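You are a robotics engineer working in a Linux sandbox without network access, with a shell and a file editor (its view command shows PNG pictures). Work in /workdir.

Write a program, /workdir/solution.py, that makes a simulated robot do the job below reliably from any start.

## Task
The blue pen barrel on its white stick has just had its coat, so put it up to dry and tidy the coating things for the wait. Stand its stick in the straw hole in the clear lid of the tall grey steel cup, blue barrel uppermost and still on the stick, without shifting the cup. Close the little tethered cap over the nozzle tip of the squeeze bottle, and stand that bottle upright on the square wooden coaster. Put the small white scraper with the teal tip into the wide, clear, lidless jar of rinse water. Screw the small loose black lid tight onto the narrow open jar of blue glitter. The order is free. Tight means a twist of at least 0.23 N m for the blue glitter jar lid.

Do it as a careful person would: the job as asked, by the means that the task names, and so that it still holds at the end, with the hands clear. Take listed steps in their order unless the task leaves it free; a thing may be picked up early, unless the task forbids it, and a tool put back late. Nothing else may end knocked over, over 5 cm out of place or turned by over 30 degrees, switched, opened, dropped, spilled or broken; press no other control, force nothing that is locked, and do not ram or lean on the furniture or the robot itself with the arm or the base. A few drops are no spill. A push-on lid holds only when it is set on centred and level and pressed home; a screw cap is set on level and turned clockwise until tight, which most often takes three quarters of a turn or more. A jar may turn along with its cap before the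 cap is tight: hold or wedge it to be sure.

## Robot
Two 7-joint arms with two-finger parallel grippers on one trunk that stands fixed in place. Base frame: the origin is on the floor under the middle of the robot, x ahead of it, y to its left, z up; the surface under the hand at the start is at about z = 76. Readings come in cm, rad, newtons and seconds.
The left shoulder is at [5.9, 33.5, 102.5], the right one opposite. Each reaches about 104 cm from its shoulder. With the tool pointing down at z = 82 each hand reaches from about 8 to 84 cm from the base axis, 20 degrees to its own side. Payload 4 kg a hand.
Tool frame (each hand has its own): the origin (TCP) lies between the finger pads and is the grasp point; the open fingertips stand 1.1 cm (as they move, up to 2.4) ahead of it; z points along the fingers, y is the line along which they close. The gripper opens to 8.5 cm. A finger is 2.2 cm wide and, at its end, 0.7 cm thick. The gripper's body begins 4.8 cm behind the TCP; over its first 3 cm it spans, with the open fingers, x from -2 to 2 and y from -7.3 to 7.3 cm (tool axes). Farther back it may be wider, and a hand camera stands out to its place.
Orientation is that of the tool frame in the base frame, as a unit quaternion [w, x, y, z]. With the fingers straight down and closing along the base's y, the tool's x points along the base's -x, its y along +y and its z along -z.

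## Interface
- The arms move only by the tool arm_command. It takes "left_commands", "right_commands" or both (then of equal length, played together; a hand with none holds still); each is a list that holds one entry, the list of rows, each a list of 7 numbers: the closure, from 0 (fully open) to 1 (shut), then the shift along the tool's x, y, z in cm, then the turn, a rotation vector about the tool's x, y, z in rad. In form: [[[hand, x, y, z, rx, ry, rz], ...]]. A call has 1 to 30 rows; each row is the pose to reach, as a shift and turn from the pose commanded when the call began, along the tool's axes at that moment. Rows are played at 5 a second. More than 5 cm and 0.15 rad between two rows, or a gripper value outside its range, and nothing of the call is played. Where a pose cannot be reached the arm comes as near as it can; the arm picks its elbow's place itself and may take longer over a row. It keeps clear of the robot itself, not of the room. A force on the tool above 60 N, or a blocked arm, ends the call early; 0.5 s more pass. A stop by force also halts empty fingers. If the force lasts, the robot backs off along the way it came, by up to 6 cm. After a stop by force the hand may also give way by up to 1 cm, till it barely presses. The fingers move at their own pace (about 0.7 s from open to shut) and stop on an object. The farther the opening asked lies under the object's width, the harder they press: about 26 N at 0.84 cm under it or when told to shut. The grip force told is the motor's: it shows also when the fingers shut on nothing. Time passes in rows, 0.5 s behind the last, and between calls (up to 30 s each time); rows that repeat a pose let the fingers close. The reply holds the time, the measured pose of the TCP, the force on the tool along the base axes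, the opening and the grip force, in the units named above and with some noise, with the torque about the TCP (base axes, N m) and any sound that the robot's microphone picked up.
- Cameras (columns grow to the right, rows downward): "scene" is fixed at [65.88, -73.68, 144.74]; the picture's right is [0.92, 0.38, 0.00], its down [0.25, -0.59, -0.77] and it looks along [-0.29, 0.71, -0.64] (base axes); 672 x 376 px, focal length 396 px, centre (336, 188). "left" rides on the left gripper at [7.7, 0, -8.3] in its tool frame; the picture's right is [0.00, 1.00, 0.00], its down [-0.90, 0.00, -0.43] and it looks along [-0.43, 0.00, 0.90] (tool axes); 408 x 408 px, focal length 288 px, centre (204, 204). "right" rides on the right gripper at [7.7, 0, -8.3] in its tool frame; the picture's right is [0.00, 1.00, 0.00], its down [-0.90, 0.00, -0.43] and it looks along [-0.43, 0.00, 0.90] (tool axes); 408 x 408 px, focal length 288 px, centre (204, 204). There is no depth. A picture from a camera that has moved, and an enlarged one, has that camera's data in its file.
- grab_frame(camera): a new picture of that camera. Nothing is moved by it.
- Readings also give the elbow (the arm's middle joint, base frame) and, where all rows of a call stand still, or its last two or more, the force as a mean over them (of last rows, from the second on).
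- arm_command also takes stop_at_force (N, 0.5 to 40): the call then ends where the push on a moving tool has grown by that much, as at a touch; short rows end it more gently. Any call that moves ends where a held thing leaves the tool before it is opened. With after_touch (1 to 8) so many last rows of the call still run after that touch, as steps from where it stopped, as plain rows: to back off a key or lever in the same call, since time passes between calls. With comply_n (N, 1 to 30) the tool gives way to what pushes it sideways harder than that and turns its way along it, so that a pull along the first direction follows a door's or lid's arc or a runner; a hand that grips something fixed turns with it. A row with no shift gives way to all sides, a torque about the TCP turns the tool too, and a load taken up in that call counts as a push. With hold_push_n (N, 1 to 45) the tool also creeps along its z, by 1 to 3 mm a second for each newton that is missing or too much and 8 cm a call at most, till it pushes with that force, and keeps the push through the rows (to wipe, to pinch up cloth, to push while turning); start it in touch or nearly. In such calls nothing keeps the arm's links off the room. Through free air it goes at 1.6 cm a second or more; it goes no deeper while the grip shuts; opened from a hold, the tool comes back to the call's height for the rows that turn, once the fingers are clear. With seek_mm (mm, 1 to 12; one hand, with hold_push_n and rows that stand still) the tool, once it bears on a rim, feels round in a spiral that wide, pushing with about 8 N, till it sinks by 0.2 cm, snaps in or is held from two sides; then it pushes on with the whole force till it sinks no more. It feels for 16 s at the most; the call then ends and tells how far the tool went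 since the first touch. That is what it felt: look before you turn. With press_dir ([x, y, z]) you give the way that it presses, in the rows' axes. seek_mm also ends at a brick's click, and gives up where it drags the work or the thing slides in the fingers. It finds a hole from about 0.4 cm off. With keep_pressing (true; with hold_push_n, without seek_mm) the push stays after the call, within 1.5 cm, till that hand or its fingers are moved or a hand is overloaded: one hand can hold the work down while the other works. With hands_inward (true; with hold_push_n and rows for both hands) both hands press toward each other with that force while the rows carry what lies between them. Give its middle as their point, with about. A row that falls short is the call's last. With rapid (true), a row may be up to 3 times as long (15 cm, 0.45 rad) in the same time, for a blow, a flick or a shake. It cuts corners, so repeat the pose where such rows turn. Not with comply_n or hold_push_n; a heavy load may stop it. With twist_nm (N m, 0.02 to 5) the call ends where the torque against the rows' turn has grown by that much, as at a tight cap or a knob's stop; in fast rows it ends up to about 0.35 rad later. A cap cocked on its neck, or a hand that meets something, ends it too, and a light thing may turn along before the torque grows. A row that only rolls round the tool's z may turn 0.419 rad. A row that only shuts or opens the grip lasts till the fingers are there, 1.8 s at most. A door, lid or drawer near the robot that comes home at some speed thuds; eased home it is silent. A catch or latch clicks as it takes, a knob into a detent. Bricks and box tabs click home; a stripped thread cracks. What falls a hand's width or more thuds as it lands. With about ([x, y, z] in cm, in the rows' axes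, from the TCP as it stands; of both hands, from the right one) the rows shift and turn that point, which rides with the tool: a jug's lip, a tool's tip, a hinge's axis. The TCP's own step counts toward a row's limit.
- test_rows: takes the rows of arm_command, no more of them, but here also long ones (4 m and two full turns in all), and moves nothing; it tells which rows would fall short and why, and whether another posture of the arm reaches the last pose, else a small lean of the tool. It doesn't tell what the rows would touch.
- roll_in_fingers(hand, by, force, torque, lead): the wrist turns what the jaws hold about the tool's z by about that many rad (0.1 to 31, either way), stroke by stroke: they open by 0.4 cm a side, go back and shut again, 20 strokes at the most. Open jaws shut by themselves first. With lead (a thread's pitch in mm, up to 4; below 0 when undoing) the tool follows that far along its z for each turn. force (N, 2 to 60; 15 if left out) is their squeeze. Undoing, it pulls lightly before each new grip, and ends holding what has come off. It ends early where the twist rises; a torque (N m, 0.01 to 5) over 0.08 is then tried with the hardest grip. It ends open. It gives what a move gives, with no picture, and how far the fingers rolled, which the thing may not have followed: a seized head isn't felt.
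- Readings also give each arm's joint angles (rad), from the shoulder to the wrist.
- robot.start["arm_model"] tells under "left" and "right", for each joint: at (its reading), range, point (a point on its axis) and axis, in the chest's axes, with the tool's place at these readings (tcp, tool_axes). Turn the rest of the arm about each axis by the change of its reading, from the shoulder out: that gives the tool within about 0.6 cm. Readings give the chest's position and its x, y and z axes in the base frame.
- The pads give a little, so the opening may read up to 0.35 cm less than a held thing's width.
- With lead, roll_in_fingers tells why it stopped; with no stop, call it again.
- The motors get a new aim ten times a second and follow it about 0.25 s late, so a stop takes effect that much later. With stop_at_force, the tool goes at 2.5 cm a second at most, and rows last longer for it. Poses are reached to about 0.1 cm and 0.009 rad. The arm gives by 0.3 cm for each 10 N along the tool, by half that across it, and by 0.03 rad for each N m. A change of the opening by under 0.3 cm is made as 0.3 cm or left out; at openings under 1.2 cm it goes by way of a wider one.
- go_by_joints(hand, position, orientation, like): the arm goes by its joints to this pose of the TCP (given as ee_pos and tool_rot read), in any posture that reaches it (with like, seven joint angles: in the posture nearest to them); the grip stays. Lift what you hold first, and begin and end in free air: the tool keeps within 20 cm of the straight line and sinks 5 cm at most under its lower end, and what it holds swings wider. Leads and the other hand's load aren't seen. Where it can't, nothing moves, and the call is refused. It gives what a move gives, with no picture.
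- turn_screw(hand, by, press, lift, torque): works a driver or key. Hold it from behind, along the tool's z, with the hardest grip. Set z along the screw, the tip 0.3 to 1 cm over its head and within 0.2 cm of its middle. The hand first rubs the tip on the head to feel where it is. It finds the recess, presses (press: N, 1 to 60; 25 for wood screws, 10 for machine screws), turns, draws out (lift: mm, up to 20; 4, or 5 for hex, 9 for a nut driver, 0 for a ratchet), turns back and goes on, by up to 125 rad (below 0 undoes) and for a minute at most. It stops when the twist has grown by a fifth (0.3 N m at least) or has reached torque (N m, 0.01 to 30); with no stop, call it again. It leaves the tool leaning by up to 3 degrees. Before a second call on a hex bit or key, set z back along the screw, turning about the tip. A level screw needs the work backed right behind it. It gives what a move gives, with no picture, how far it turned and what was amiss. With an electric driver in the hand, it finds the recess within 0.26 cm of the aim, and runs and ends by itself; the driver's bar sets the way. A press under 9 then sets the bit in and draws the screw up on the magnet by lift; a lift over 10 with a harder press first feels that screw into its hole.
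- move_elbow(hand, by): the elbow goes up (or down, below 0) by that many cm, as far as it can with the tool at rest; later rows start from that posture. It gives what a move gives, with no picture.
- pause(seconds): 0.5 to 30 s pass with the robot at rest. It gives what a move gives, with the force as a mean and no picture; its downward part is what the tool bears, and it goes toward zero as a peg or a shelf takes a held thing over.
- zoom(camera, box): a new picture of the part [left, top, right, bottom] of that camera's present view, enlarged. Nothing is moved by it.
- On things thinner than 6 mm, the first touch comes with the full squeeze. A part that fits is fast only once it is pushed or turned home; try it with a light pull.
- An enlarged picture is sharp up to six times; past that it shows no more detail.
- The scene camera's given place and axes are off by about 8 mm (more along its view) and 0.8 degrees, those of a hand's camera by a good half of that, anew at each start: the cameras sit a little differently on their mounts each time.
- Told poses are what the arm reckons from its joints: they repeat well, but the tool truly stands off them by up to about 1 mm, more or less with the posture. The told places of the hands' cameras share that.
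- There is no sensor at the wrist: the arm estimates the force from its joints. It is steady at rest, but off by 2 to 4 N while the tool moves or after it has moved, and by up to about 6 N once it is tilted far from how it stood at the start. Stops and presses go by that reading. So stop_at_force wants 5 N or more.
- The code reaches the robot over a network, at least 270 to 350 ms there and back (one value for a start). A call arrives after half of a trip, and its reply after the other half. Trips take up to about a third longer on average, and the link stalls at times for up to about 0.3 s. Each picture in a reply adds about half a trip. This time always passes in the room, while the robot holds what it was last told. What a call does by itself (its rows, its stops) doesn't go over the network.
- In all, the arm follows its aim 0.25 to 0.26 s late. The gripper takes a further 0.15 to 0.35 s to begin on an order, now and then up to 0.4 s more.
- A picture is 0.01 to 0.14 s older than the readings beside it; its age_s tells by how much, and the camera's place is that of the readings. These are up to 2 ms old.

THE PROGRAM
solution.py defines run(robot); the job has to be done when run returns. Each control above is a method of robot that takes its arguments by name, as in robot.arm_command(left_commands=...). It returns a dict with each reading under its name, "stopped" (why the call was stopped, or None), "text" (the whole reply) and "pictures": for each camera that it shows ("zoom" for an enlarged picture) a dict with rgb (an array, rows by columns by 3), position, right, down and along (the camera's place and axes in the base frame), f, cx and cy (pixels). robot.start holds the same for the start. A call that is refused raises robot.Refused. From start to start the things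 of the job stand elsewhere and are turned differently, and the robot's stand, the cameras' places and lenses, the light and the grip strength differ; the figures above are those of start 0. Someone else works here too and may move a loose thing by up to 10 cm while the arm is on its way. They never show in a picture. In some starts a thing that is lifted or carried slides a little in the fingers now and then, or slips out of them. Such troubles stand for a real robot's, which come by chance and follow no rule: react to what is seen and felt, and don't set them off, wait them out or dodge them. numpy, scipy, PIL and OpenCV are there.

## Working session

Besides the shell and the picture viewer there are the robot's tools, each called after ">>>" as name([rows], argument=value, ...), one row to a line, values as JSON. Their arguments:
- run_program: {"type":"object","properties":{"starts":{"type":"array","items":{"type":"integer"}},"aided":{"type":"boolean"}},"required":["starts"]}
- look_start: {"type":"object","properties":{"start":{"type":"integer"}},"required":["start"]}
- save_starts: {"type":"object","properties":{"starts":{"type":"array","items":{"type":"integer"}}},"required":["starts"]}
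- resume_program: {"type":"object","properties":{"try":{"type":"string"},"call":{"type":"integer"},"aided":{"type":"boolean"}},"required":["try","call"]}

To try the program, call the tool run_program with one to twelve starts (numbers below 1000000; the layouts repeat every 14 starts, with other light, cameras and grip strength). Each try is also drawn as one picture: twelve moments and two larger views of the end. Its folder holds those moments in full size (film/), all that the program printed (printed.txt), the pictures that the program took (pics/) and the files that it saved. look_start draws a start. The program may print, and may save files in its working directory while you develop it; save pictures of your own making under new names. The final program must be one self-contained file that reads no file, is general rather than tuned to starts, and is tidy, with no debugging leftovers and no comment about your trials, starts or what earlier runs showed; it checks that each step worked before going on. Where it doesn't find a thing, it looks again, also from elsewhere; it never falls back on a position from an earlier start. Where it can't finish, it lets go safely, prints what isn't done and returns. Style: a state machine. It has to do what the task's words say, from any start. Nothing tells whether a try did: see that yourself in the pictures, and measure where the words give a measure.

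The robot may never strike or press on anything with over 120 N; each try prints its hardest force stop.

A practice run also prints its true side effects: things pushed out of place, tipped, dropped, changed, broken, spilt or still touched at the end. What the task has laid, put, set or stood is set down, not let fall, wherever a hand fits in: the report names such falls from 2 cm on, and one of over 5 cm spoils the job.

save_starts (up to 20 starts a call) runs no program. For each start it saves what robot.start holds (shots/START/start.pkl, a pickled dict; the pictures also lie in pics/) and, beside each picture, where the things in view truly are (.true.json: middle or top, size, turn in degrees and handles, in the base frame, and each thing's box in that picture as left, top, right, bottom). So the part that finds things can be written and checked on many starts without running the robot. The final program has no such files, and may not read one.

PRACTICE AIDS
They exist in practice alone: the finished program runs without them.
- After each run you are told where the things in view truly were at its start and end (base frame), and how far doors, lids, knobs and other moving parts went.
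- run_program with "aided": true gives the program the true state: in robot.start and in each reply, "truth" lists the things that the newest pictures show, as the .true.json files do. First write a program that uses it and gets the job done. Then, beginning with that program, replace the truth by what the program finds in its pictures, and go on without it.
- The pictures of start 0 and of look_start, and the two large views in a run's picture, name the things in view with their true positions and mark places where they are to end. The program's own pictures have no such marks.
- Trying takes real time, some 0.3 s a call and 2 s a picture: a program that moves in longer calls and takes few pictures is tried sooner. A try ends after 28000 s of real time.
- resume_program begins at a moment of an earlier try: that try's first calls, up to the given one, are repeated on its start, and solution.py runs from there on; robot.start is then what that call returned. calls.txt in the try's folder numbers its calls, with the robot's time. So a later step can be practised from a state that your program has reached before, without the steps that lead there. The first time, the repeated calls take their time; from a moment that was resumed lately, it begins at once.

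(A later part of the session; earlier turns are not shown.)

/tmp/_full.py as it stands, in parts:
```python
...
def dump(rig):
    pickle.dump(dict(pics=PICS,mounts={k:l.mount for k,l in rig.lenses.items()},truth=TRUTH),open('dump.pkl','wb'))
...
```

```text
truly, at the start (base frame, cm): bottle tip cap middle [78.2, 9.6, 94.4], turned to 72.0 degrees (shut 0.0, open 100.0); squeeze bottle middle [78.2, 12.3, 84.2], turned 105.0 degrees; wooden coaster middle [64.8, 4.1, 76.5], turned 40.0 degrees; silicone scraper middle [38.8, 1.7, 76.5], turned 124.0 degrees; rinse water jar middle [30.9, 30.6, 80.5], turned -142.0 degrees; blue glitter jar middle [37.9, 12.1, 79.7], turned -122.0 degrees; pen stick middle [60.0, -28.2, 76.7], turned 127.0 degrees; clear cup lid middle [48.0, -9.6, 93.2], turned -90.0 degrees; crumpled paper scrap middle [45.2, -8.9, 89.0], turned -51.0 degrees; crumpled paper scrap middle [46.8, -7.4, 89.1], turned 116.0 degrees; crumpled paper scrap middle [46.8, -13.0, 88.6], turned -119.0 degrees; crumpled paper scrap middle [49.3, -12.9, 88.7], turned -26.0 degrees; crumpled paper scrap middle [49.3, -7.1, 88.7], turned -142.0 degrees; crumpled paper scrap middle [50.2, -12.3, 87.2], turned 175.0 degrees; crumpled paper scrap middle [50.3, -7.7, 87.3], turned 159.0 degrees; blue glitter jar lid middle [49.0, 20.0, 76.6], turned -90.0 degrees
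truly, at the end (base frame, cm): bottle tip cap middle [64.6, 4.0, 96.2], turned to -0.0 degrees (shut 0.0, open 100.0); squeeze bottle middle [64.6, 4.4, 85.0], turned 105.0 degrees; wooden coaster middle [64.8, 4.1, 76.5], turned 40.0 degrees; silicone scraper middle [30.8, 30.5, 81.3], turned 101.0 degrees; rinse water jar middle [30.9, 30.6, 80.5], turned -142.0 degrees; blue glitter jar middle [37.8, 12.3, 79.7], turned -120.0 degrees; pen stick middle [48.1, -10.1, 93.3], turned -171.0 degrees; tumbler middle [62.0, -56.9, 85.8], turned -83.0 degrees; left turner arm middle [60.2, -42.1, 85.8], turned to 0.0 degrees (shut 0.0, open 360.0); top-coated pen barrel middle [48.1, -10.1, 106.3], turned -171.0 degrees
truly, parts that move: bottle tip cap turns from 0 (shut) to 100 (open) degrees: 72 at the start, 0 to 72 on the way, -0 at the end; left turner arm turns from 0 (shut) to 360 (open) degrees: 0 at the start, 0 to 0 on the way, 0 at the end; heat gun button slides from 0 (shut) to 2 (open) mm: -0 at the start, -0 to -0 on the way, -0 at the end; stand pole slides from 0 (shut) to 130 (open) mm: 0.1 at the start, 0.1 to 0.1 on the way, 0.1 at the end; stand twist clutch turns from 0 (shut) to 90 (open) degrees: 0 at the start, 0 to 0 on the way, 0 at the end; phone holder turns from 0 (shut) to 80 (open) degrees: 0 at the start, 0 to 0 on the way, 0 at the end; phone holder jaw slides from 0 (shut) to 28 (open) mm: -0 at the start, -0 to -0 on the way, -0 at the end
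Done: put the scraper into the jar of rinse water
Done: screw the black lid tight onto the glitter jar
Done: close the tip cap of the squeeze bottle
Done: stand the squeeze bottle on the coaster
Done: stand the pen's stick in the straw hole of the cup

start 63: the program ran to its end; ended at 1041 s after 369 calls; force stops 0; side effects: squeeze bottle tipped; spilled 43 ml or g; coaster was pushed out of place; squeeze bottle/cap was dropped, not set down; something was spilt; picture: runs/019_start63/film.png
truly, at the start (base frame, cm): bottle tip cap middle [66.4, -2.8, 94.4], turned to 72.0 degrees (shut 0.0, open 100.0); squeeze bottle middle [64.0, -4.1, 84.2], turned -136.0 degrees; wooden coaster middle [59.8, 12.8, 76.5], turned 97.0 degrees; silicone scraper middle [26.9, 7.0, 76.5], turned 72.0 degrees; rinse water jar middle [25.1, 25.8, 80.5], turned -61.0 degrees; blue glitter jar middle [34.7, 8.9, 79.7], turned -140.0 degrees; pen stick middle [55.0, -28.2, 76.7], turned 127.0 degrees; drying cup straw hole top [43.0, -10.0, 83.9], turned -90.0 degrees; clear cup lid middle [43.0, -9.6, 93.2], turned -90.0 degrees; crumpled paper scrap middle [44.3, -12.9, 88.7], turned -26.0 degrees; crumpled paper scrap middle [41.8, -13.0, 88.6], turned -119.0 degrees; crumpled paper scrap middle [39.9, -11.0, 89.0], turned -7.0 degrees; crumpled paper scrap middle [40.2, -8.9, 89.0], turned -51.0 degrees; crumpled paper scrap middle [41.8, -7.4, 89.1], turned 116.0 degrees; crumpled paper scrap middle [44.3, -7.1, 88.7], turned -142.0 degrees; crumpled paper scrap middle [43.1, -13.2, 87.3], turned 100.0 degrees
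truly, at the end (base frame, cm): bottle tip cap middle [71.8, 15.9, 77.0], turned to 69.2 degrees (shut 0.0, open 100.0); squeeze bottle middle [67.5, 6.5, 79.2], turned 164.0 degrees; wooden coaster middle [49.8, 18.0, 76.5], turned 77.0 degrees; silicone scraper middle [25.2, 25.9, 81.3], turned -55.0 degrees; rinse water jar middle [25.1, 25.8, 80.5], turned -61.0 degrees; blue glitter jar middle [34.8, 8.9, 79.7], turned -143.0 degrees; pen stick middle [43.3, -9.9, 93.2], turned -166.0 degrees; tumbler middle [57.0, -56.9, 85.8], turned -83.0 degrees; left turner arm middle [55.2, -42.1, 85.8], turned to 0.0 degrees (shut 0.0, open 360.0); top-coated pen barrel middle [45.0, -9.1, 106.1], turned -166.0 degrees; right turner arm middle [64.9, -55.9, 85.8], turned to -0.0 degrees (shut 0.0, open 360.0)
truly, parts that move: bottle tip cap turns from 0 (shut) to 100 (open) degrees: 72 at the start, 69.2 to 72 on the way, 69.2 at the end; left turner arm turns from 0 (shut) to 360 (open) degrees: 0 at the start, 0 to 0 on the way, 0 at the end; right turner arm turns from 0 (shut) to 360 (open) degrees: -0 at the start, -0 to -0 on the way, -0 at the end; stand pole slides from 0 (shut) to 130 (open) mm: 0.1 at the start, 0.1 to 0.1 on the way, 0.1 at the end; stand twist clutch turns from 0 (shut) to 90 (open) degrees: 0 at the start, 0 to 0 on the way, 0 at the end; phone holder turns from 0 (shut) to 80 (open) degrees: 0 at the start, 0 to 0 on the way, 0 at the end; phone holder jaw slides from 0 (shut) to 28 (open) mm: -0 at the start, -0 to -0 on the way, -0 at the end; heat gun button slides from 0 (shut) to 2 (open) mm: -0 at the start, -0 to -0 on the way, -0 at the end
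Trouble in 'find' (close the tip cap of the squeeze bottle): the bottle is not where it was
Trouble in 'find' (close the tip cap of the squeeze bottle): the bottle is not to be seen
Trouble in 'pick' (stand the squeeze bottle on the coaster): no way to reach the bottle
Trouble in 'find' (stand the squeeze bottle on the coaster): the bottle is not to be seen
Trouble in 'find' (close the tip cap of the squeeze bottle): the bottle is not to be seen
Trouble in 'find' (close the tip cap of the squeeze bottle): the bottle is not to be seen
Trouble in 'find' (stand the squeeze bottle on the coaster): the bottle is not to be seen
Trouble in 'find' (stand the squeeze bottle on the coaster): the bottle is not to be seen
Trouble in 'find' (close the tip cap of the squeeze bottle): the bottle is not to be seen
Trouble in 'find' (stand the squeeze bottle on the coaster): the bottle is not to be seen
Done: put the scraper into the jar of rinse water
Done: screw the black lid tight onto the glitter jar
NOT DONE: close the tip cap of the squeeze bottle
NOT DONE: stand the squeeze bottle on the coaster
Done: stand the pen's stick in the straw hole of the cup

start 64: the program ran to its end; ended at 608 s after 233 calls; force stops 0; side effects: none; picture: runs/019_start64/film.png
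truly, at the start (base frame, cm): bottle tip cap middle [54.9, -9.8, 94.4], turned to 72.0 degrees (shut 0.0, open 100.0); squeeze bottle middle [57.6, -9.6, 84.2], turned 17.0 degrees; wooden coaster middle [60.8, 2.5, 76.5], turned 178.0 degrees; silicone scraper middle [25.2, 12.4, 76.5], turned -26.0 degrees; rinse water jar middle [33.5, 46.5, 80.5], turned -54.0 degrees; blue glitter jar middle [35.5, 0.4, 79.7], turned 104.0 degrees; pen stick middle [55.0, -28.2, 76.7], turned 127.0 degrees; drying cup straw hole top [43.0, -10.0, 83.9], turned -90.0 degrees; clear cup lid middle [43.0, -9.6, 93.2], turned -90.0 degrees; crumpled paper scrap middle [41.8, -13.0, 88.6], turned -119.0 degrees; crumpled paper scrap middle [44.3, -12.9, 88.7], turned -26.0 degrees; crumpled paper scrap middle [39.9, -11.0, 89.0], turned -7.0 degrees; crumpled paper scrap middle [40.2, -8.9, 89.0], turned -51.0 degrees; crumpled paper scrap middle [40.5, -12.0, 87.6], turned -124.0 degrees; crumpled paper scrap middle [41.8, -7.4, 89.1], turned 116.0 degrees; crumpled paper scrap middle [45.2, -12.3, 87.2], turned 175.0 degrees
truly, at the end (base frame, cm): bottle tip cap middle [60.4, 2.4, 96.2], turned to -0.0 degrees (shut 0.0, open 100.0); squeeze bottle middle [60.8, 2.4, 85.0], turned 18.0 degrees; wooden coaster middle [60.8, 2.5, 76.5], turned 178.0 degrees; silicone scraper middle [33.8, 46.5, 81.3], turned -57.0 degrees; rinse water jar middle [33.7, 46.5, 80.5], turned -52.0 degrees; blue glitter jar middle [35.5, 0.2, 79.7], turned 102.0 degrees; pen stick middle [43.2, -10.0, 93.3], turned -151.0 degrees; tumbler middle [57.0, -56.9, 85.8], turned -83.0 degrees; left turner arm middle [55.2, -42.1, 85.8], turned to 0.0 degrees (shut 0.0, open 360.0); top-coated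 pen barrel middle [43.2, -10.1, 106.3], turned -151.0 degrees; right turner arm middle [64.9, -55.9, 85.8], turned to -0.0 degrees (shut 0.0, open 360.0)
truly, parts that move: bottle tip cap turns from 0 (shut) to 100 (open) degrees: 72 at the start, 0 to 72 on the way, -0 at the end; left turner arm turns from 0 (shut) to 360 (open) degrees: 0 at the start, 0 to 0 on the way, 0 at the end; right turner arm turns from 0 (shut) to 360 (open) degrees: -0 at the start, -0 to -0 on the way, -0 at the end; scale tare button slides from 0 (shut) to 2 (open) mm: -0 at the start, -0 to -0 on the way, -0 at the end; stand pole slides from 0 (shut) to 130 (open) mm: 0.1 at the start, 0.1 to 0.1 on the way, 0.1 at the end; stand twist clutch turns from 0 (shut) to 90 (open) degrees: 0 at the start, 0 to 0 on the way, 0 at the end; heat gun button slides from 0 (shut) to 2 (open) mm: -0 at the start, -0 to -0 on the way, -0 at the end
Done: put the scraper into the jar of rinse water
Done: screw the black lid tight onto the glitter jar
Done: close the tip cap of the squeeze bottle
Done: stand the squeeze bottle on the coaster
Done: stand the pen's stick in the straw hole of the cup

start 65: the program ran to its end; ended at 709 s after 262 calls; force stops 0; side effects: none; picture: runs/019_start65/film.png
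truly, at the start (base frame, cm): bottle tip cap middle [61.5, -7.7, 94.4], turned to 72.0 degrees (shut 0.0, open 100.0); squeeze bottle middle [60.0, -10.0, 84.2], turned -109.0 degrees; wooden coaster middle [60.5, 9.4, 76.5], turned -145.0 degrees; silicone scraper middle [33.6, 16.9, 76.5], turned -153.0 degrees; rinse water jar middle [34.6, 44.7, 80.5], turned 60.0 degrees; blue glitter jar middle [32.9, -3.8, 79.7], turned 65.0 degrees; pen stick middle [55.0, -28.2, 76.7], turned 127.0 degrees; drying cup straw hole top [43.0, -10.0, 83.9], turned -90.0 degrees; clear cup lid middle [43.0, -9.6, 93.2], turned -90.0 degrees; crumpled paper scrap middle [40.2, -8.9, 89.0], turned -51.0 degrees; crumpled paper scrap middle [41.8, -12.9, 88.6], turned -119.0 degrees; crumpled paper scrap middle [41.8, -7.4, 89.1], turned 116.0 degrees; crumpled paper scrap middle [44.3, -12.9, 88.7], turned -26.0 degrees; crumpled paper scrap middle [44.3, -7.1, 88.7], turned -142.0 degrees; crumpled paper scrap middle [43.1, -13.2, 87.3], turned 100.0 degrees; crumpled paper scrap middle [42.8, -6.8, 87.6], turned 100.0 degrees
truly, at the end (base frame, cm): bottle tip cap middle [60.4, 9.9, 96.2], turned to -0.0 degrees (shut 0.0, open 100.0); squeeze bottle middle [60.4, 9.5, 85.0], turned -70.0 degrees; wooden coaster middle [60.5, 9.4, 76.5], turned -145.0 degrees; rinse water jar middle [34.6, 44.7, 80.5], turned 60.0 degrees; blue glitter jar middle [32.9, -3.1, 79.7], turned 63.0 degrees; pen stick middle [42.9, -10.0, 93.3], turned -147.0 degrees; tumbler middle [57.0, -56.9, 85.8], turned -83.0 degrees; left turner arm middle [55.2, -42.0, 85.8], turned to 0.0 degrees (shut 0.0, open 360.0); top-coated pen barrel middle [42.9, -10.2, 106.3], turned -147.0 degrees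; right turner arm middle [64.9, -55.9, 85.8], turned to -0.0 degrees (shut 0.0, open 360.0)
truly, parts that move: bottle tip cap turns from 0 (shut) to 100 (open) degrees: 72 at the start, 0 to 72 on the way, -0 at the end; left turner arm turns from 0 (shut) to 360 (open) degrees: 0 at the start, 0 to 0 on the way, 0 at the end; right turner arm turns from 0 (shut) to 360 (open) degrees: -0 at the start, -0 to -0 on the way, -0 at the end; stand pole slides from 0 (shut) to 130 (open) mm: 0.1 at the start, 0.1 to 0.1 on the way, 0.1 at the end; stand twist clutch turns from 0 (shut) to 90 (open) degrees: 0 at the start, 0 to 0 on the way, 0 at the end; phone holder turns from 0 (shut) to 80 (open) degrees: 0 at the start, 0 to 0 on the way, 0 at the end; phone holder jaw slides from 0 (shut) to 28 (open) mm: -0 at the start, -0 to -0 on the way, -0 at the end; heat gun button slides from 0 (shut) to 2 (open) mm: -0 at the start, -0 to -0 on the way, -0 at the end
Done: put the scraper into the jar of rinse water
Done: screw the black lid tight onto the glitter jar
Done: close the tip cap of the squeeze bottle
Done: stand the squeeze bottle on the coaster
Done: stand the pen's stick in the straw hole of the cup

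start 66: the program ran to its end; ended at 579 s after 228 calls; force stops 0; side effects: none; picture: runs/019_start66/film.png
truly, at the start (base frame, cm): bottle tip cap middle [73.3, -2.9, 94.4], turned to 72.0 degrees (shut 0.0, open 100.0); squeeze bottle middle [71.8, -5.2, 84.2], turned -109.0 degrees; wooden coaster middle [65.2, 5.3, 76.5], turned 88.0 degrees; silicone scraper middle [37.6, 6.9, 76.5], turned -91.0 degrees; rinse water jar middle [29.4, 29.1, 80.5], turned -179.0 degrees; blue glitter jar middle [24.9, -5.7, 79.7], turned 41.0 degrees; pen stick middle [55.0, -33.2, 76.7], turned 127.0 degrees; drying cup straw hole top [43.0, -15.0, 83.9], turned -90.0 degrees; clear cup lid middle [43.0, -14.6, 93.2], turned -90.0 degrees; crumpled paper scrap middle [39.9, -16.0, 89.0], turned -7.0 degrees; crumpled paper scrap middle [44.3, -17.9, 88.7], turned -26.0 degrees; crumpled paper scrap middle [40.2, -13.9, 89.0], turned -51.0 degrees; crumpled paper scrap middle [41.8, -17.9, 88.6], turned -119.0 degrees; crumpled paper scrap middle [41.8, -12.4, 89.1], turned 116.0 degrees; crumpled paper scrap middle [44.3, -12.1, 88.7], turned -142.0 degrees; crumpled paper scrap middle [40.6, -17.0, 87.6], turned -124.0 degrees
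truly, at the end (base frame, cm): bottle tip cap middle [65.4, 5.4, 96.2], turned to -0.0 degrees (shut 0.0, open 100.0); squeeze bottle middle [65.2, 5.1, 85.0], turned -108.0 degrees; wooden coaster middle [65.2, 5.3, 76.5], turned 88.0 degrees; silicone scraper middle [29.5, 29.2, 81.3], turned -57.0 degrees; rinse water jar middle [29.4, 29.1, 80.5], turned -179.0 degrees; blue glitter jar middle [25.1, -5.7, 79.7], turned 40.0 degrees; pen stick middle [43.2, -15.2, 93.3], turned -180.0 degrees; left turner arm middle [55.2, -47.0, 85.8], turned to 0.0 degrees (shut 0.0, open 360.0); top-coated pen barrel middle [43.3, -15.7, 106.3], turned -180.0 degrees; tumbler middle [57.0, -61.9, 85.8], turned -83.0 degrees; crumpled paper scrap middle [41.7, -17.9, 88.5], turned -115.0 degrees; clear cup lid middle [43.0, -14.6, 93.2], turned -90.0 degrees; crumpled paper scrap middle [44.2, -18.0, 88.6], turned -25.0 degrees; crumpled paper scrap middle [43.0, -18.2, 87.2], turned 111.0 degrees; crumpled paper scrap middle [45.3, -17.2, 87.2], turned 169.0 degrees; crumpled paper scrap middle [44.2, -17.8, 85.8], turned -32.0 degrees
truly, parts that move: bottle tip cap turns from 0 (shut) to 100 (open) degrees: 72 at the start, 0 to 72 on the way, -0 at the end; left turner arm turns from 0 (shut) to 360 (open) degrees: 0 at the start, 0 to 0 on the way, 0 at the end; right turner arm turns from 0 (shut) to 360 (open) degrees: -0 at the start, -0 to -0 on the way, -0 at the end; stand pole slides from 0 (shut) to 130 (open) mm: 0.1 at the start, 0.1 to 0.1 on the way, 0.1 at the end; stand twist clutch turns from 0 (shut) to 90 (open) degrees: 0 at the start, 0 to 0 on the way, 0 at the end; phone holder turns from 0 (shut) to 80 (open) degrees: 0 at the start, 0 to 0 on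 the way, 0 at the end; heat gun button slides from 0 (shut) to 2 (open) mm: -0 at the start, -0 to -0 on the way, -0 at the end; phone holder jaw slides from 0 (shut) to 28 (open) mm: -0 at the start, -0 to -0 on the way, -0 at the end
Done: put the scraper into the jar of rinse water
Done: screw the black lid tight onto the glitter jar
Done: close the tip cap of the squeeze bottle
Done: stand the squeeze bottle on the coaster
Done: stand the pen's stick in the straw hole of the cup
```

View /workdir/runs/019_start63/film.png

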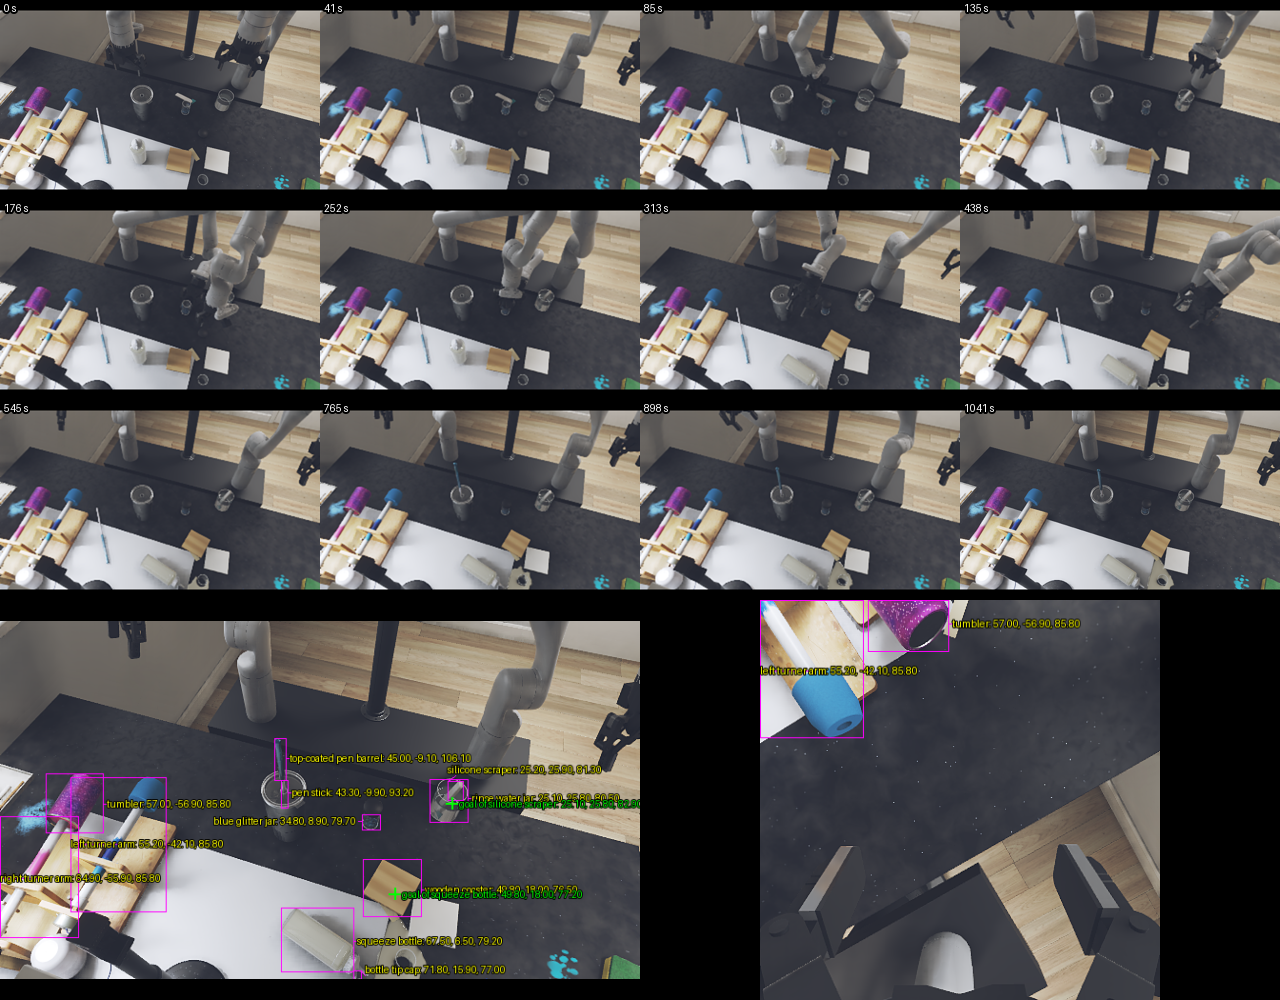

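```bash
cd /workdir; cp solution.py /tmp/solution019.py; ls runs/019_start63 runs/019_start63/film; ls runs/019_start63/pics | grep png | tr '\n' ' '; echo; sed -n 1,175p runs/019_start63/calls.txt | cut -c1-110 | sed -n 95,175p; cat tools/pics.py
```

```text
runs/019_start63:
calls.txt
film
film.png
pics
printed.txt
solution.py

runs/019_start63/film:
00_0s.png
01_41s.png
02_85s.png
03_135s.png
04_176s.png
05_252s.png
06_313s.png
07_438s.png
08_545s.png
09_765s.png
10_898s.png
11_1041s.png
000_left.png 000_right.png 000_scene.png 004_left.png 008_left.png 010_left.png 013_left.png 017_right.png 021_right.png 023_right.png 026_right.png 030_left.png 035_left.png 038_left.png 049_zoom.png 050_left.png 054_right.png 059_zoom.png 063_left.png 065_left.png 073_right.png 076_right.png 082_left.png 084_left.png 131_zoom.png 134_right.png 137_zoom.png 139_zoom.png 143_zoom.png 145_zoom.png 148_zoom.png 151_zoom.png 153_right.png 155_right.png 159_right.png 164_left.png 167_left.png 169_left.png 171_left.png 175_right.png 179_right.png 181_right.png 184_right.png 189_left.png 192_left.png 194_left.png 196_left.png 199_right.png 201_right.png 203_right.png 205_right.png 209_left.png 211_left.png 214_left.png 219_left.png 221_left.png 223_left.png 225_left.png 229_right.png 231_right.png 233_right.png 235_right.png 241_left.png 243_left.png 245_left.png 247_left.png 252_right.png 254_right.png 256_right.png 258_right.png 260_right.png 264_right.png 266_right.png 274_zoom.png 276_zoom.png 280_left.png 285_zoom.png 292_left.png 294_left.png 296_left.png 298_left.png 301_right.png 303_right.png 305_right.png 308_right.png 313_left.png 315_left.png 317_left.png 320_left.png 323_right.png 325_right.png 327_right.png 329_right.png 335_left.png 337_left.png 339_left.png 341_left.png 344_right.png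 346_right.png 349_right.png 351_right.png 357_left.png 360_left.png 362_left.png 364_left.png 368_right.png 370_right.png 372_right.png 374_right.png 379_left.png 382_left.png 384_left.png 387_left.png 390_right.png 392_right.png 394_right.png 396_right.png 402_left.png 406_left.png 408_left.png 410_left.png 413_right.png 415_right.png 417_right.png 419_right.png 
95 259.4 s arm_command
96 261.4 s arm_command
97 264.5 s go_by_joints
98 267.0 s arm_command
99 270.0 s arm_command
100 272.7 s go_by_joints
101 275.4 s go_by_joints
102 282.3 s go_by_joints
103 282.6 s zoom
104 285.8 s go_by_joints
105 290.2 s go_by_joints
106 290.5 s grab_frame
107 297.4 s go_by_joints
108 297.8 s zoom
109 305.5 s go_by_joints
110 305.9 s zoom
111 311.1 s go_by_joints
112 313.1 s go_by_joints
113 313.4 s zoom
114 316.8 s go_by_joints
115 317.1 s zoom
116 322.1 s go_by_joints
117 326.5 s go_by_joints
118 326.9 s zoom
119 331.9 s go_by_joints
120 332.2 s zoom
121 337.4 s go_by_joints
122 337.8 s grab_frame
123 342.7 s go_by_joints
124 343.1 s grab_frame
125 348.9 s go_by_joints
126 354.1 s go_by_joints
127 354.4 s grab_frame
128 356.7 s arm_command
129 360.2 s go_by_joints
130 361.6 s arm_command
131 365.3 s go_by_joints
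132 365.6 s grab_frame
133 373.8 s go_by_joints
134 374.1 s grab_frame
135 377.7 s go_by_joints
136 378.1 s grab_frame
137 381.3 s go_by_joints
138 381.6 s grab_frame
139 383.6 s go_by_joints
140 388.5 s go_by_joints
141 393.4 s go_by_joints
142 393.7 s grab_frame
143 398.0 s go_by_joints
144 405.9 s go_by_joints
145 406.2 s grab_frame
146 412.8 s go_by_joints
147 413.2 s grab_frame
148 415.8 s go_by_joints
149 416.1 s grab_frame
150 427.4 s go_by_joints
151 428.5 s arm_command
152 429.5 s arm_command
153 434.4 s go_by_joints
154 434.7 s grab_frame
155 438.3 s go_by_joints
156 438.6 s grab_frame
157 442.2 s go_by_joints
158 442.5 s grab_frame
159 445.7 s go_by_joints
160 446.0 s grab_frame
161 447.9 s go_by_joints
162 451.2 s go_by_joints
163 451.5 s grab_frame
164 454.0 s go_by_joints
165 454.3 s grab_frame
166 458.2 s go_by_joints
167 458.6 s grab_frame
168 461.3 s go_by_joints
169 461.6 s grab_frame
170 477.8 s go_by_joints
171 480.1 s go_by_joints
172 480.5 s grab_frame
173 485.7 s go_by_joints
174 486.0 s grab_frame
175 489.8 s go_by_joints
"""pics.py folder out cols scale idx..."""
import sys,pickle,cv2,numpy as np
d=pickle.load(open(f'/workdir/runs/{sys.argv[1]}/dump.pkl','rb'))
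cols=int(sys.argv[3]); sc=float(sys.argv[4]); ims=[]
for i in sys.argv[5:]:
    p=d['pics'][int(i)]; im=cv2.imdecode(p['data']['rgb'],cv2.IMREAD_COLOR)[:,:,::-1]
    im=cv2.resize(im,(int(408*sc),int(408*sc)),interpolation=cv2.INTER_AREA if sc*408<im.shape[0] else cv2.INTER_CUBIC)
    cv2.putText(im,f"{i} {p['tag']}",(4,14),0,.45,(0,255,255),1); ims.append(im)
while len(ims)%cols: ims.append(0*ims[0])
cv2.imwrite('/workdir/view/'+sys.argv[2],np.vstack([np.hstack(ims[i:i+cols]) for i in range(0,len(ims),cols)]))
```

```bash
cd /workdir; cat > tools/raw.py <<'E'
"""raw.py folder out cols size name..."""
import sys,cv2,json,numpy as np
cols=int(sys.argv[3]); sz=int(sys.argv[4]); ims=[]
for n in sys.argv[5:]:
    p=f'/workdir/runs/{sys.argv[1]}/pics/{n}'
    im=cv2.resize(cv2.imread(p+'.png'),(sz,sz),interpolation=cv2.INTER_AREA)
    cv2.putText(im,n,(4,14),0,.45,(0,255,255),1); ims.append(im)
    try: print(n, open(p+'.json').read().replace('\n','').replace(' ','')[:330])
    except Exception as e: print(n,e)
while len(ims)%cols: ims.append(0*ims[0])
cv2.imwrite('/workdir/view/'+sys.argv[2],np.vstack([np.hstack(ims[i:i+cols]) for i in range(0,len(ims),cols)]))
E
python3 tools/raw.py 019_start63 a.png 4 320 131_zoom 134_right 137_zoom 139_zoom 143_zoom 145_zoom 148_zoom 151_zoom 153_right 155_right 159_right 164_left; sed -n 88,95p runs/019_start63/calls.txt
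```

```text
131_zoom {"position":[35.0,31.97,107.58],"right":[-1.0,0.0103,0.0051],"down":[0.0066,0.8782,-0.4782],"along":[-0.0094,-0.4782,-0.8783],"f":724.8,"cx":206.5,"cy":350.1,"age_s":0.035}
134_right {"position":[46.39,-9.51,116.97],"right":[0.2897,-0.9571,-0.0013],"down":[-0.8921,-0.2696,-0.3626],"along":[0.3467,0.1062,-0.9319],"f":287.8,"cx":204.0,"cy":204.0,"age_s":0.023}
137_zoom {"position":[54.6,-21.5,107.78],"right":[0.8829,-0.4696,0.0006],"down":[-0.3387,-0.6377,-0.6919],"along":[0.3254,0.6106,-0.722],"f":1029.9,"cx":207.6,"cy":418.7,"age_s":0.041}
139_zoom {"position":[55.73,-5.11,116.59],"right":[0.1239,-0.9923,0.001],"down":[-0.9809,-0.1226,-0.1507],"along":[0.1497,0.0177,-0.9886],"f":1029.9,"cx":207.6,"cy":415.2,"age_s":0.046}
143_zoom {"position":[44.81,0.23,107.75],"right":[-0.2303,-0.9731,-0.0032],"down":[-0.7057,0.1693,-0.6879],"along":[0.67,-0.1562,-0.7258],"f":1029.9,"cx":211.2,"cy":418.7,"age_s":0.033}
145_zoom {"position":[50.32,3.09,112.38],"right":[-0.4715,-0.8819,-0.0007],"down":[-0.7744,0.4143,-0.4781],"along":[0.422,-0.2249,-0.8783],"f":1029.9,"cx":211.2,"cy":418.7,"age_s":0.029}
148_zoom {"position":[50.5,-18.52,107.77],"right":[0.7265,-0.6871,-0.0055],"down":[-0.5004,-0.5238,-0.6894],"along":[0.4708,0.5037,-0.7244],"f":1029.9,"cx":211.2,"cy":422.3,"age_s":0.025}
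151_zoom {"position":[65.74,-19.38,112.41],"right":[0.9931,0.1173,-0.0028],"down":[0.1018,-0.8725,-0.4779],"along":[-0.0585,0.4743,-0.8785],"f":1029.9,"cx":211.2,"cy":418.7,"age_s":0.026}
153_right {"position":[49.2,-15.24,116.93],"right":[0.5973,-0.802,-0.0043],"down":[-0.7484,-0.5554,-0.3627],"along":[0.2884,0.2198,-0.932],"f":287.8,"cx":204.0,"cy":204.0,"age_s":0.044}
155_right {"position":[54.59,-32.5,120.73],"right":[0.9493,-0.3141,0.0036],"down":[-0.2667,-0.8117,-0.5196],"along":[0.1661,0.4923,-0.8544],"f":287.8,"cx":204.0,"cy":204.0,"age_s":0.035}
159_right {"position":[35.53,5.06,120.66],"right":[-0.3084,-0.9513,-0.0023],"down":[-0.8123,0.2646,-0.5198],"along":[0.4951,-0.1584,-0.8543],"f":287.8,"cx":204.0,"cy":204.0,"age_s":0.048}
164_left {"position":[42.87,27.96,115.09],"right":[-0.9947,0.1031,0.0015],"down":[0.0934,0.9078,-0.4091],"along":[-0.0435,-0.4067,-0.9125],"f":287.8,"cx":204.0,"cy":204.0,"age_s":0.043}
88 246.7 s arm_command
89 248.9 s arm_command
90 250.4 s arm_command
91 252.2 s arm_command
92 253.5 s arm_command
93 255.7 s arm_command
94 257.0 s arm_command
95 259.4 s arm_command
```

View /workdir/view/a.png

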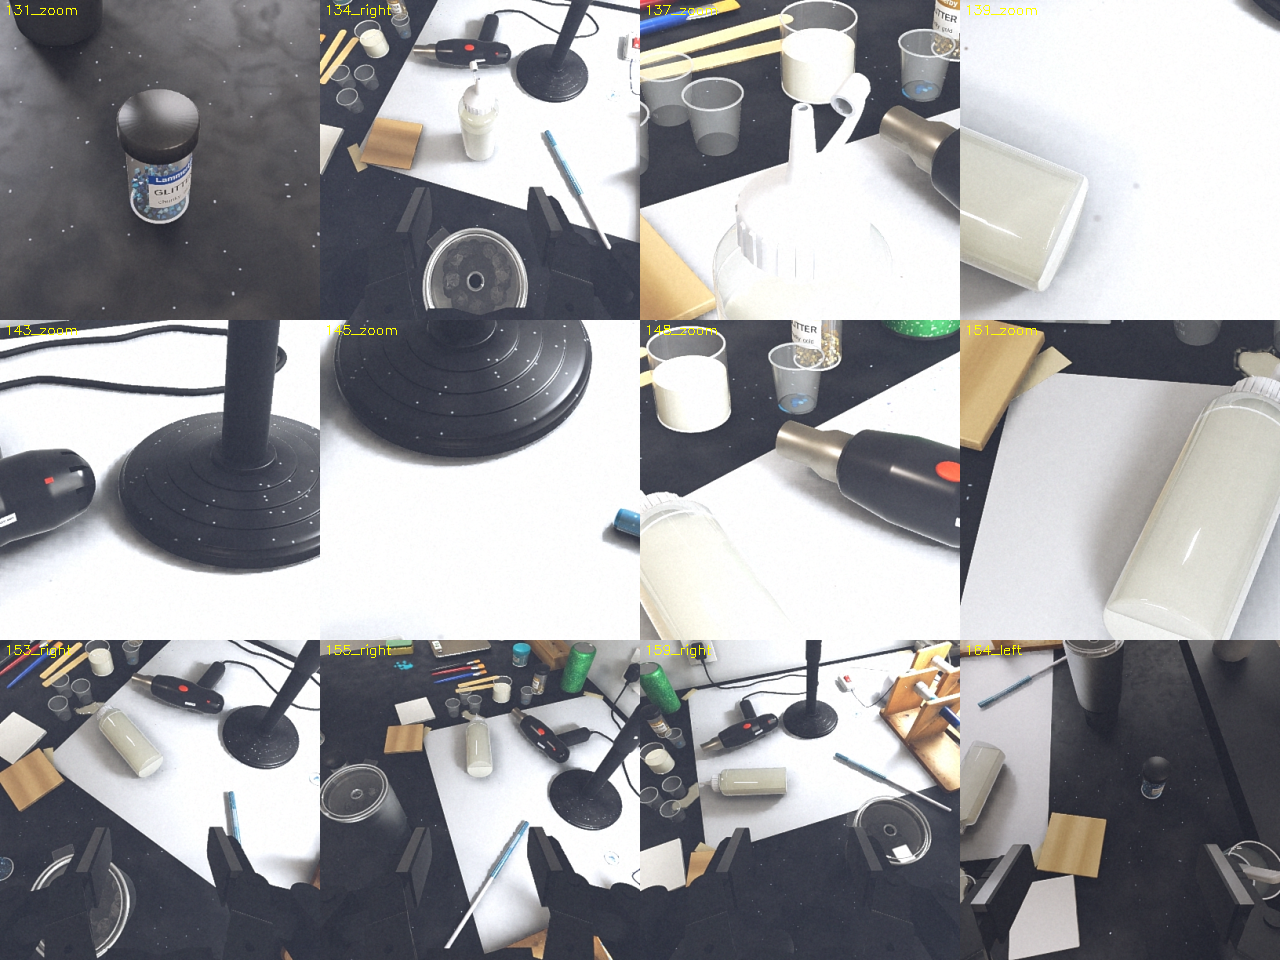

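```bash
cd /workdir; cat > solution.py <<'E'
import pickle
def run(robot):
    print(robot.start["text"])
    pickle.dump({k: v for k, v in robot.start.items() if k != "pictures"}, open("state.pkl", "wb"))
E
```

```text
(no output)
```

>>> resume_program(try="019_start63", call=107)

```text
start 63: the program ran to its end; ended at 298 s after 0 calls; force stops 0; side effects: none; picture: runs/020_start63/film.png
truly, at the start (base frame, cm): bottle tip cap middle [66.4, -2.8, 94.4], turned to 72.0 degrees (shut 0.0, open 100.0); squeeze bottle middle [64.0, -4.1, 84.2], turned -136.0 degrees; wooden coaster middle [59.8, 12.8, 76.5], turned 97.0 degrees; silicone scraper middle [26.9, 7.0, 76.5], turned 72.0 degrees; rinse water jar middle [25.1, 25.8, 80.5], turned -61.0 degrees; blue glitter jar middle [34.7, 8.9, 79.7], turned -140.0 degrees; pen stick middle [55.0, -28.2, 76.7], turned 127.0 degrees; drying cup straw hole top [43.0, -10.0, 83.9], turned -90.0 degrees; clear cup lid middle [43.0, -9.6, 93.2], turned -90.0 degrees; crumpled paper scrap middle [44.3, -12.9, 88.7], turned -26.0 degrees; crumpled paper scrap middle [41.8, -13.0, 88.6], turned -119.0 degrees; crumpled paper scrap middle [39.9, -11.0, 89.0], turned -7.0 degrees; crumpled paper scrap middle [40.2, -8.9, 89.0], turned -51.0 degrees; crumpled paper scrap middle [41.8, -7.4, 89.1], turned 116.0 degrees; crumpled paper scrap middle [44.3, -7.1, 88.7], turned -142.0 degrees; crumpled paper scrap middle [43.1, -13.2, 87.3], turned 100.0 degrees
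truly, at the end (base frame, cm): bottle tip cap middle [66.4, -2.8, 94.4], turned to 72.0 degrees (shut 0.0, open 100.0); squeeze bottle middle [64.0, -4.1, 84.2], turned -136.0 degrees; wooden coaster middle [59.8, 12.8, 76.5], turned 97.0 degrees; silicone scraper middle [25.2, 25.9, 81.3], turned -55.0 degrees; rinse water jar middle [25.1, 25.8, 80.5], turned -61.0 degrees; blue glitter jar middle [34.8, 8.9, 79.7], turned -143.0 degrees; pen stick middle [55.0, -28.2, 76.7], turned 127.0 degrees; nozzle cap middle [64.0, -4.1, 93.5], turned -136.0 degrees; clear cup lid middle [43.0, -9.6, 93.2], turned -90.0 degrees; crumpled paper scrap middle [41.8, -13.0, 88.6], turned -119.0 degrees; crumpled paper scrap middle [39.9, -11.0, 89.0], turned -7.0 degrees; crumpled paper scrap middle [40.2, -8.9, 89.0], turned -51.0 degrees; steel drying cup middle [43.0, -10.0, 84.6], turned -90.0 degrees; top-coated pen barrel middle [65.4, -20.5, 76.7], turned 127.0 degrees; left turner arm middle [55.2, -42.1, 85.8], turned to 0.0 degrees (shut 0.0, open 360.0); stand twist clutch middle [86.1, -14.7, 97.1], turned to 0.0 degrees (shut 0.0, open 90.0)
truly, parts that move: bottle tip cap turns from 0 (shut) to 100 (open) degrees: 72 at the start, 72 to 72 on the way, 72 at the end; left turner arm turns from 0 (shut) to 360 (open) degrees: 0 at the start, 0 to 0 on the way, 0 at the end; right turner arm turns from 0 (shut) to 360 (open) degrees: -0 at the start, -0 to -0 on the way, -0 at the end; stand twist clutch turns from 0 (shut) to 90 (open) degrees: 0 at the start, 0 to 0 on the way, 0 at the end
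clock: 297.4
left_ee_pos: [30.01, 49.99, 111.98]
left_tool_rot: [0.045, 0.951, -0.255, 0.17]
left_wrist_force: [0.5, -0.3, -0.2]
left_ft_torque: [0.03, 0.32, -0.01]
left_gripper_width: 6.01
left_finger_force: 0.1
left_joint angles: [0.953, -0.754, 0.932, 1.805, 0.431, 1.487, 0.49]
left_elbow: [-9.79, 56.61, 133.51]
right_ee_pos: [57.01, -17.09, 97.62]
right_tool_rot: [-0.292, 0.705, 0.425, 0.487]
right_wrist_force: [0.7, 1.4, -0.8]
right_ft_torque: [0.03, 0.21, 0.18]
right_gripper_width: 5.67
right_finger_force: 0.0
right_joint angles: [0.134, 0.672, 0.55, 2.07, -1.7, 1.464, 2.615]
right_elbow: [32.31, -30.07, 135.21]
chest position: [0.0, -0.0, 102.47]
chest axes: [[1.0, 0.0, 0.0], [0.0, 1.0, 0.0], [0.0, 0.0, 1.0]]
```

>>> resume_program(try="019_start63", call=109)

```text
start 63: the program ran to its end; ended at 306 s after 0 calls; force stops 0; side effects: squeeze bottle tipped; coaster was pushed out of place; squeeze bottle/cap was dropped, not set down; picture: runs/021_start63/film.png
truly, at the start (base frame, cm): bottle tip cap middle [66.4, -2.8, 94.4], turned to 72.0 degrees (shut 0.0, open 100.0); squeeze bottle middle [64.0, -4.1, 84.2], turned -136.0 degrees; wooden coaster middle [59.8, 12.8, 76.5], turned 97.0 degrees; silicone scraper middle [26.9, 7.0, 76.5], turned 72.0 degrees; rinse water jar middle [25.1, 25.8, 80.5], turned -61.0 degrees; blue glitter jar middle [34.7, 8.9, 79.7], turned -140.0 degrees; pen stick middle [55.0, -28.2, 76.7], turned 127.0 degrees; drying cup straw hole top [43.0, -10.0, 83.9], turned -90.0 degrees; clear cup lid middle [43.0, -9.6, 93.2], turned -90.0 degrees; crumpled paper scrap middle [44.3, -12.9, 88.7], turned -26.0 degrees; crumpled paper scrap middle [41.8, -13.0, 88.6], turned -119.0 degrees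; crumpled paper scrap middle [39.9, -11.0, 89.0], turned -7.0 degrees; crumpled paper scrap middle [40.2, -8.9, 89.0], turned -51.0 degrees; crumpled paper scrap middle [41.8, -7.4, 89.1], turned 116.0 degrees; crumpled paper scrap middle [44.3, -7.1, 88.7], turned -142.0 degrees; crumpled paper scrap middle [43.1, -13.2, 87.3], turned 100.0 degrees
truly, at the end (base frame, cm): bottle tip cap middle [71.8, 15.9, 77.0], turned to 69.2 degrees (shut 0.0, open 100.0); squeeze bottle middle [67.5, 6.5, 79.2], turned 164.0 degrees; wooden coaster middle [49.8, 18.0, 76.5], turned 77.0 degrees; silicone scraper middle [25.2, 25.9, 81.3], turned -55.0 degrees; rinse water jar middle [25.1, 25.8, 80.5], turned -61.0 degrees; blue glitter jar middle [34.8, 8.9, 79.7], turned -143.0 degrees; pen stick middle [55.0, -28.2, 76.7], turned 127.0 degrees; drying cup straw hole top [43.0, -10.0, 83.9], turned -90.0 degrees; clear cup lid middle [43.0, -9.6, 93.2], turned -90.0 degrees; crumpled paper scrap middle [44.3, -7.1, 88.7], turned -142.0 degrees; crumpled paper scrap middle [41.8, -7.4, 89.1], turned 116.0 degrees; crumpled paper scrap middle [44.3, -12.9, 88.7], turned -26.0 degrees; crumpled paper scrap middle [42.8, -6.8, 87.6], turned 100.0 degrees; crumpled paper scrap middle [45.2, -12.3, 87.2], turned 175.0 degrees; crumpled paper scrap middle [40.2, -8.9, 89.0], turned -51.0 degrees; crumpled paper scrap middle [41.8, -13.0, 88.6], turned -119.0 degrees
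truly, parts that move: bottle tip cap turns from 0 (shut) to 100 (open) degrees: 72 at the start, 69.2 to 72 on the way, 69.2 at the end
clock: 305.5
left_ee_pos: [30.01, 50.0, 111.98]
left_tool_rot: [0.045, 0.951, -0.255, 0.17]
left_wrist_force: [0.1, -0.6, 0.0]
left_ft_torque: [0.05, 0.3, -0.1]
left_gripper_width: 6.01
left_finger_force: 0.1
left_joint angles: [0.953, -0.754, 0.932, 1.805, 0.431, 1.487, 0.49]
left_elbow: [-9.79, 56.61, 133.51]
right_ee_pos: [54.09, -5.34, 105.35]
right_tool_rot: [-0.017, 0.954, 0.06, 0.294]
right_wrist_force: [1.0, 1.4, 0.5]
right_ft_torque: [-0.2, 0.41, -0.04]
right_gripper_width: 5.67
right_finger_force: 0.0
right_joint angles: [0.574, 0.272, -0.148, 1.698, -2.594, -0.733, 2.231]
right_elbow: [15.71, -27.37, 143.01]
chest position: [0.0, -0.0, 102.47]
chest axes: [[1.0, 0.0, 0.0], [0.0, 1.0, 0.0], [0.0, 0.0, 1.0]]
heard: thud
```

```bash
cd /workdir; cp /tmp/solution019.py solution.py; ls dev tools shots | tr '\n' ' '; echo; cat dev/mockfull.py | head -120
```

```text
dev: data.py drops.py e1.py e2.py e3.py e4.py e5.py full.py lib0.py mock.py mockfull.py mockrand.py slips.py t_cal.py t_cal2.py t_cal3.py t_cap.py t_col.py t_find.py t_find2.py t_hold.py t_lid.py t_margin.py t_near.py t_plan.py t_refind.py t_scan.py t_scrap.py t_slide.py trace.py util.py  shots: 0 1 10 11 12 13 2 3 4 5 6 7 8 9  tools: grips.py mont.py pics.py raw.py scores.py slides.py sub.py sumry.py tq.sh tr.sh 
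"""Run the full job on the kinematic mock with truth-based finders."""
import sys,os,glob,time
sys.path.insert(0,'/workdir/dev')
from mock import Mock
os.chdir('/tmp')
src='\n'.join(open(f).read() for f in sorted(glob.glob('/workdir/src/*.py'))+['/workdir/dev/trace.py','/workdir/dev/full.py'])
open('/tmp/_full.py','w').write(src)
import types
M=types.ModuleType('sol'); sys.modules['sol']=M; exec(compile(src,'/tmp/_full.py','exec'),M.__dict__)
import numpy as np
class Sim(Mock):
    def reply(s,**kw):
        r=super().reply(**kw)
        for k in s.ch:
            if s.obj[k] and s.w[k]<s.obj[k]: r[f'{k}_gripper_width']=s.obj[k]; r[f'{k}_finger_force']=30
        return r
    def arm_command(s,**kw):
        if 'twist_nm' in kw and getattr(s,'strokes',0)>4: kw={k:([v[0][:2]] if 'commands' in k else v) for k,v in kw.items()}
        r=super().arm_command(**kw)
        if 'twist_nm' in kw:
            s.strokes=getattr(s,'strokes',0)+1; s.lidded=True
            if s.strokes>4: r['stopped']='twist'
        return r
def go(n,edit=None):
    sim=Sim(n); sim.obj={'left':0,'right':0}; sim.lidded=False; sim.capped=False
    if edit: edit({t['name']:t for t in sim.start['truth']})
    def find(self,pictures,near=None,within=0,floor=M.TABLE):
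        if self is M.STAND: return M.Sighting(self.shapes[0],np.array([86.4,-14.7,76]),np.eye(3),1)
        p,a=M.true_pose(self.name)
        if self is M.BOTTLE and floor>M.TABLE: p=near
        return M.Sighting(self.shapes[int(self is M.GLITTER_JAR and sim.lidded)],M.at_height(p,floor+self.lift),M.turn(M.UP,a or 0),1)
    M.Thing.find=find; M.Thing.refind=lambda self,pictures,last,**k:last
    def cap(pictures,b):
        ax=M.TRUTH['bottle tip cap']['axis']
        return M.Sighting(M.TIP_CAP,b.place,M.turn(M.UP,M.bearing(ax)-np.pi/2)@M.turn((0,1,0),0 if sim.capped else 1.2),1)
    M.find_tip_cap=cap
    M.Held.remeasure=lambda *a,**k:True; M.Picture.drift=lambda *a:0.0
    M.Lens.calibrate=lambda *a:None
    M.RinseScraper.is_done=M.StandPen.is_done=lambda self,arm:self.arm is not None
    if not hasattr(M,'_g'): M._g=M.Chore.grasp; M._a=M.Chore.approach; M._l=M.Arm.let_go; M._s=M.CapBottle.sweep; M._lo=M.Arm.lower
    def grasp(self,thing,plan,opening,width,*a,**k): sim.next=width; return M._g(self,thing,plan,opening,width,*a,**k)
    def approach(self,*a): p=M._a(self,*a); sim.obj[p.arm.side]=sim.next; sim.next=0; return p
    M.Chore.approach=approach
    def let_go(self,by): M._l(self,by); sim.obj[self.side]=0
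    def sweep(self): sim.obj={'left':0,'right':0}; r=M._s(self); sim.capped=True; return r
    def lower(self,z,**k): M._lo(self,z+.6,**k); return True
    M.Chore.grasp=grasp; M.Arm.let_go=let_go; M.CapBottle.sweep=sweep; M.Arm.lower=lower
    M.dump=lambda rig:None; M.PICS.clear(); M.NCALL[0]=0
    t=time.process_time(); print('--- start',n); M.run(sim); print('cpu',round(time.process_time()-t))
if __name__=='__main__':
    for n in sys.argv[1:]: go(int(n))
```

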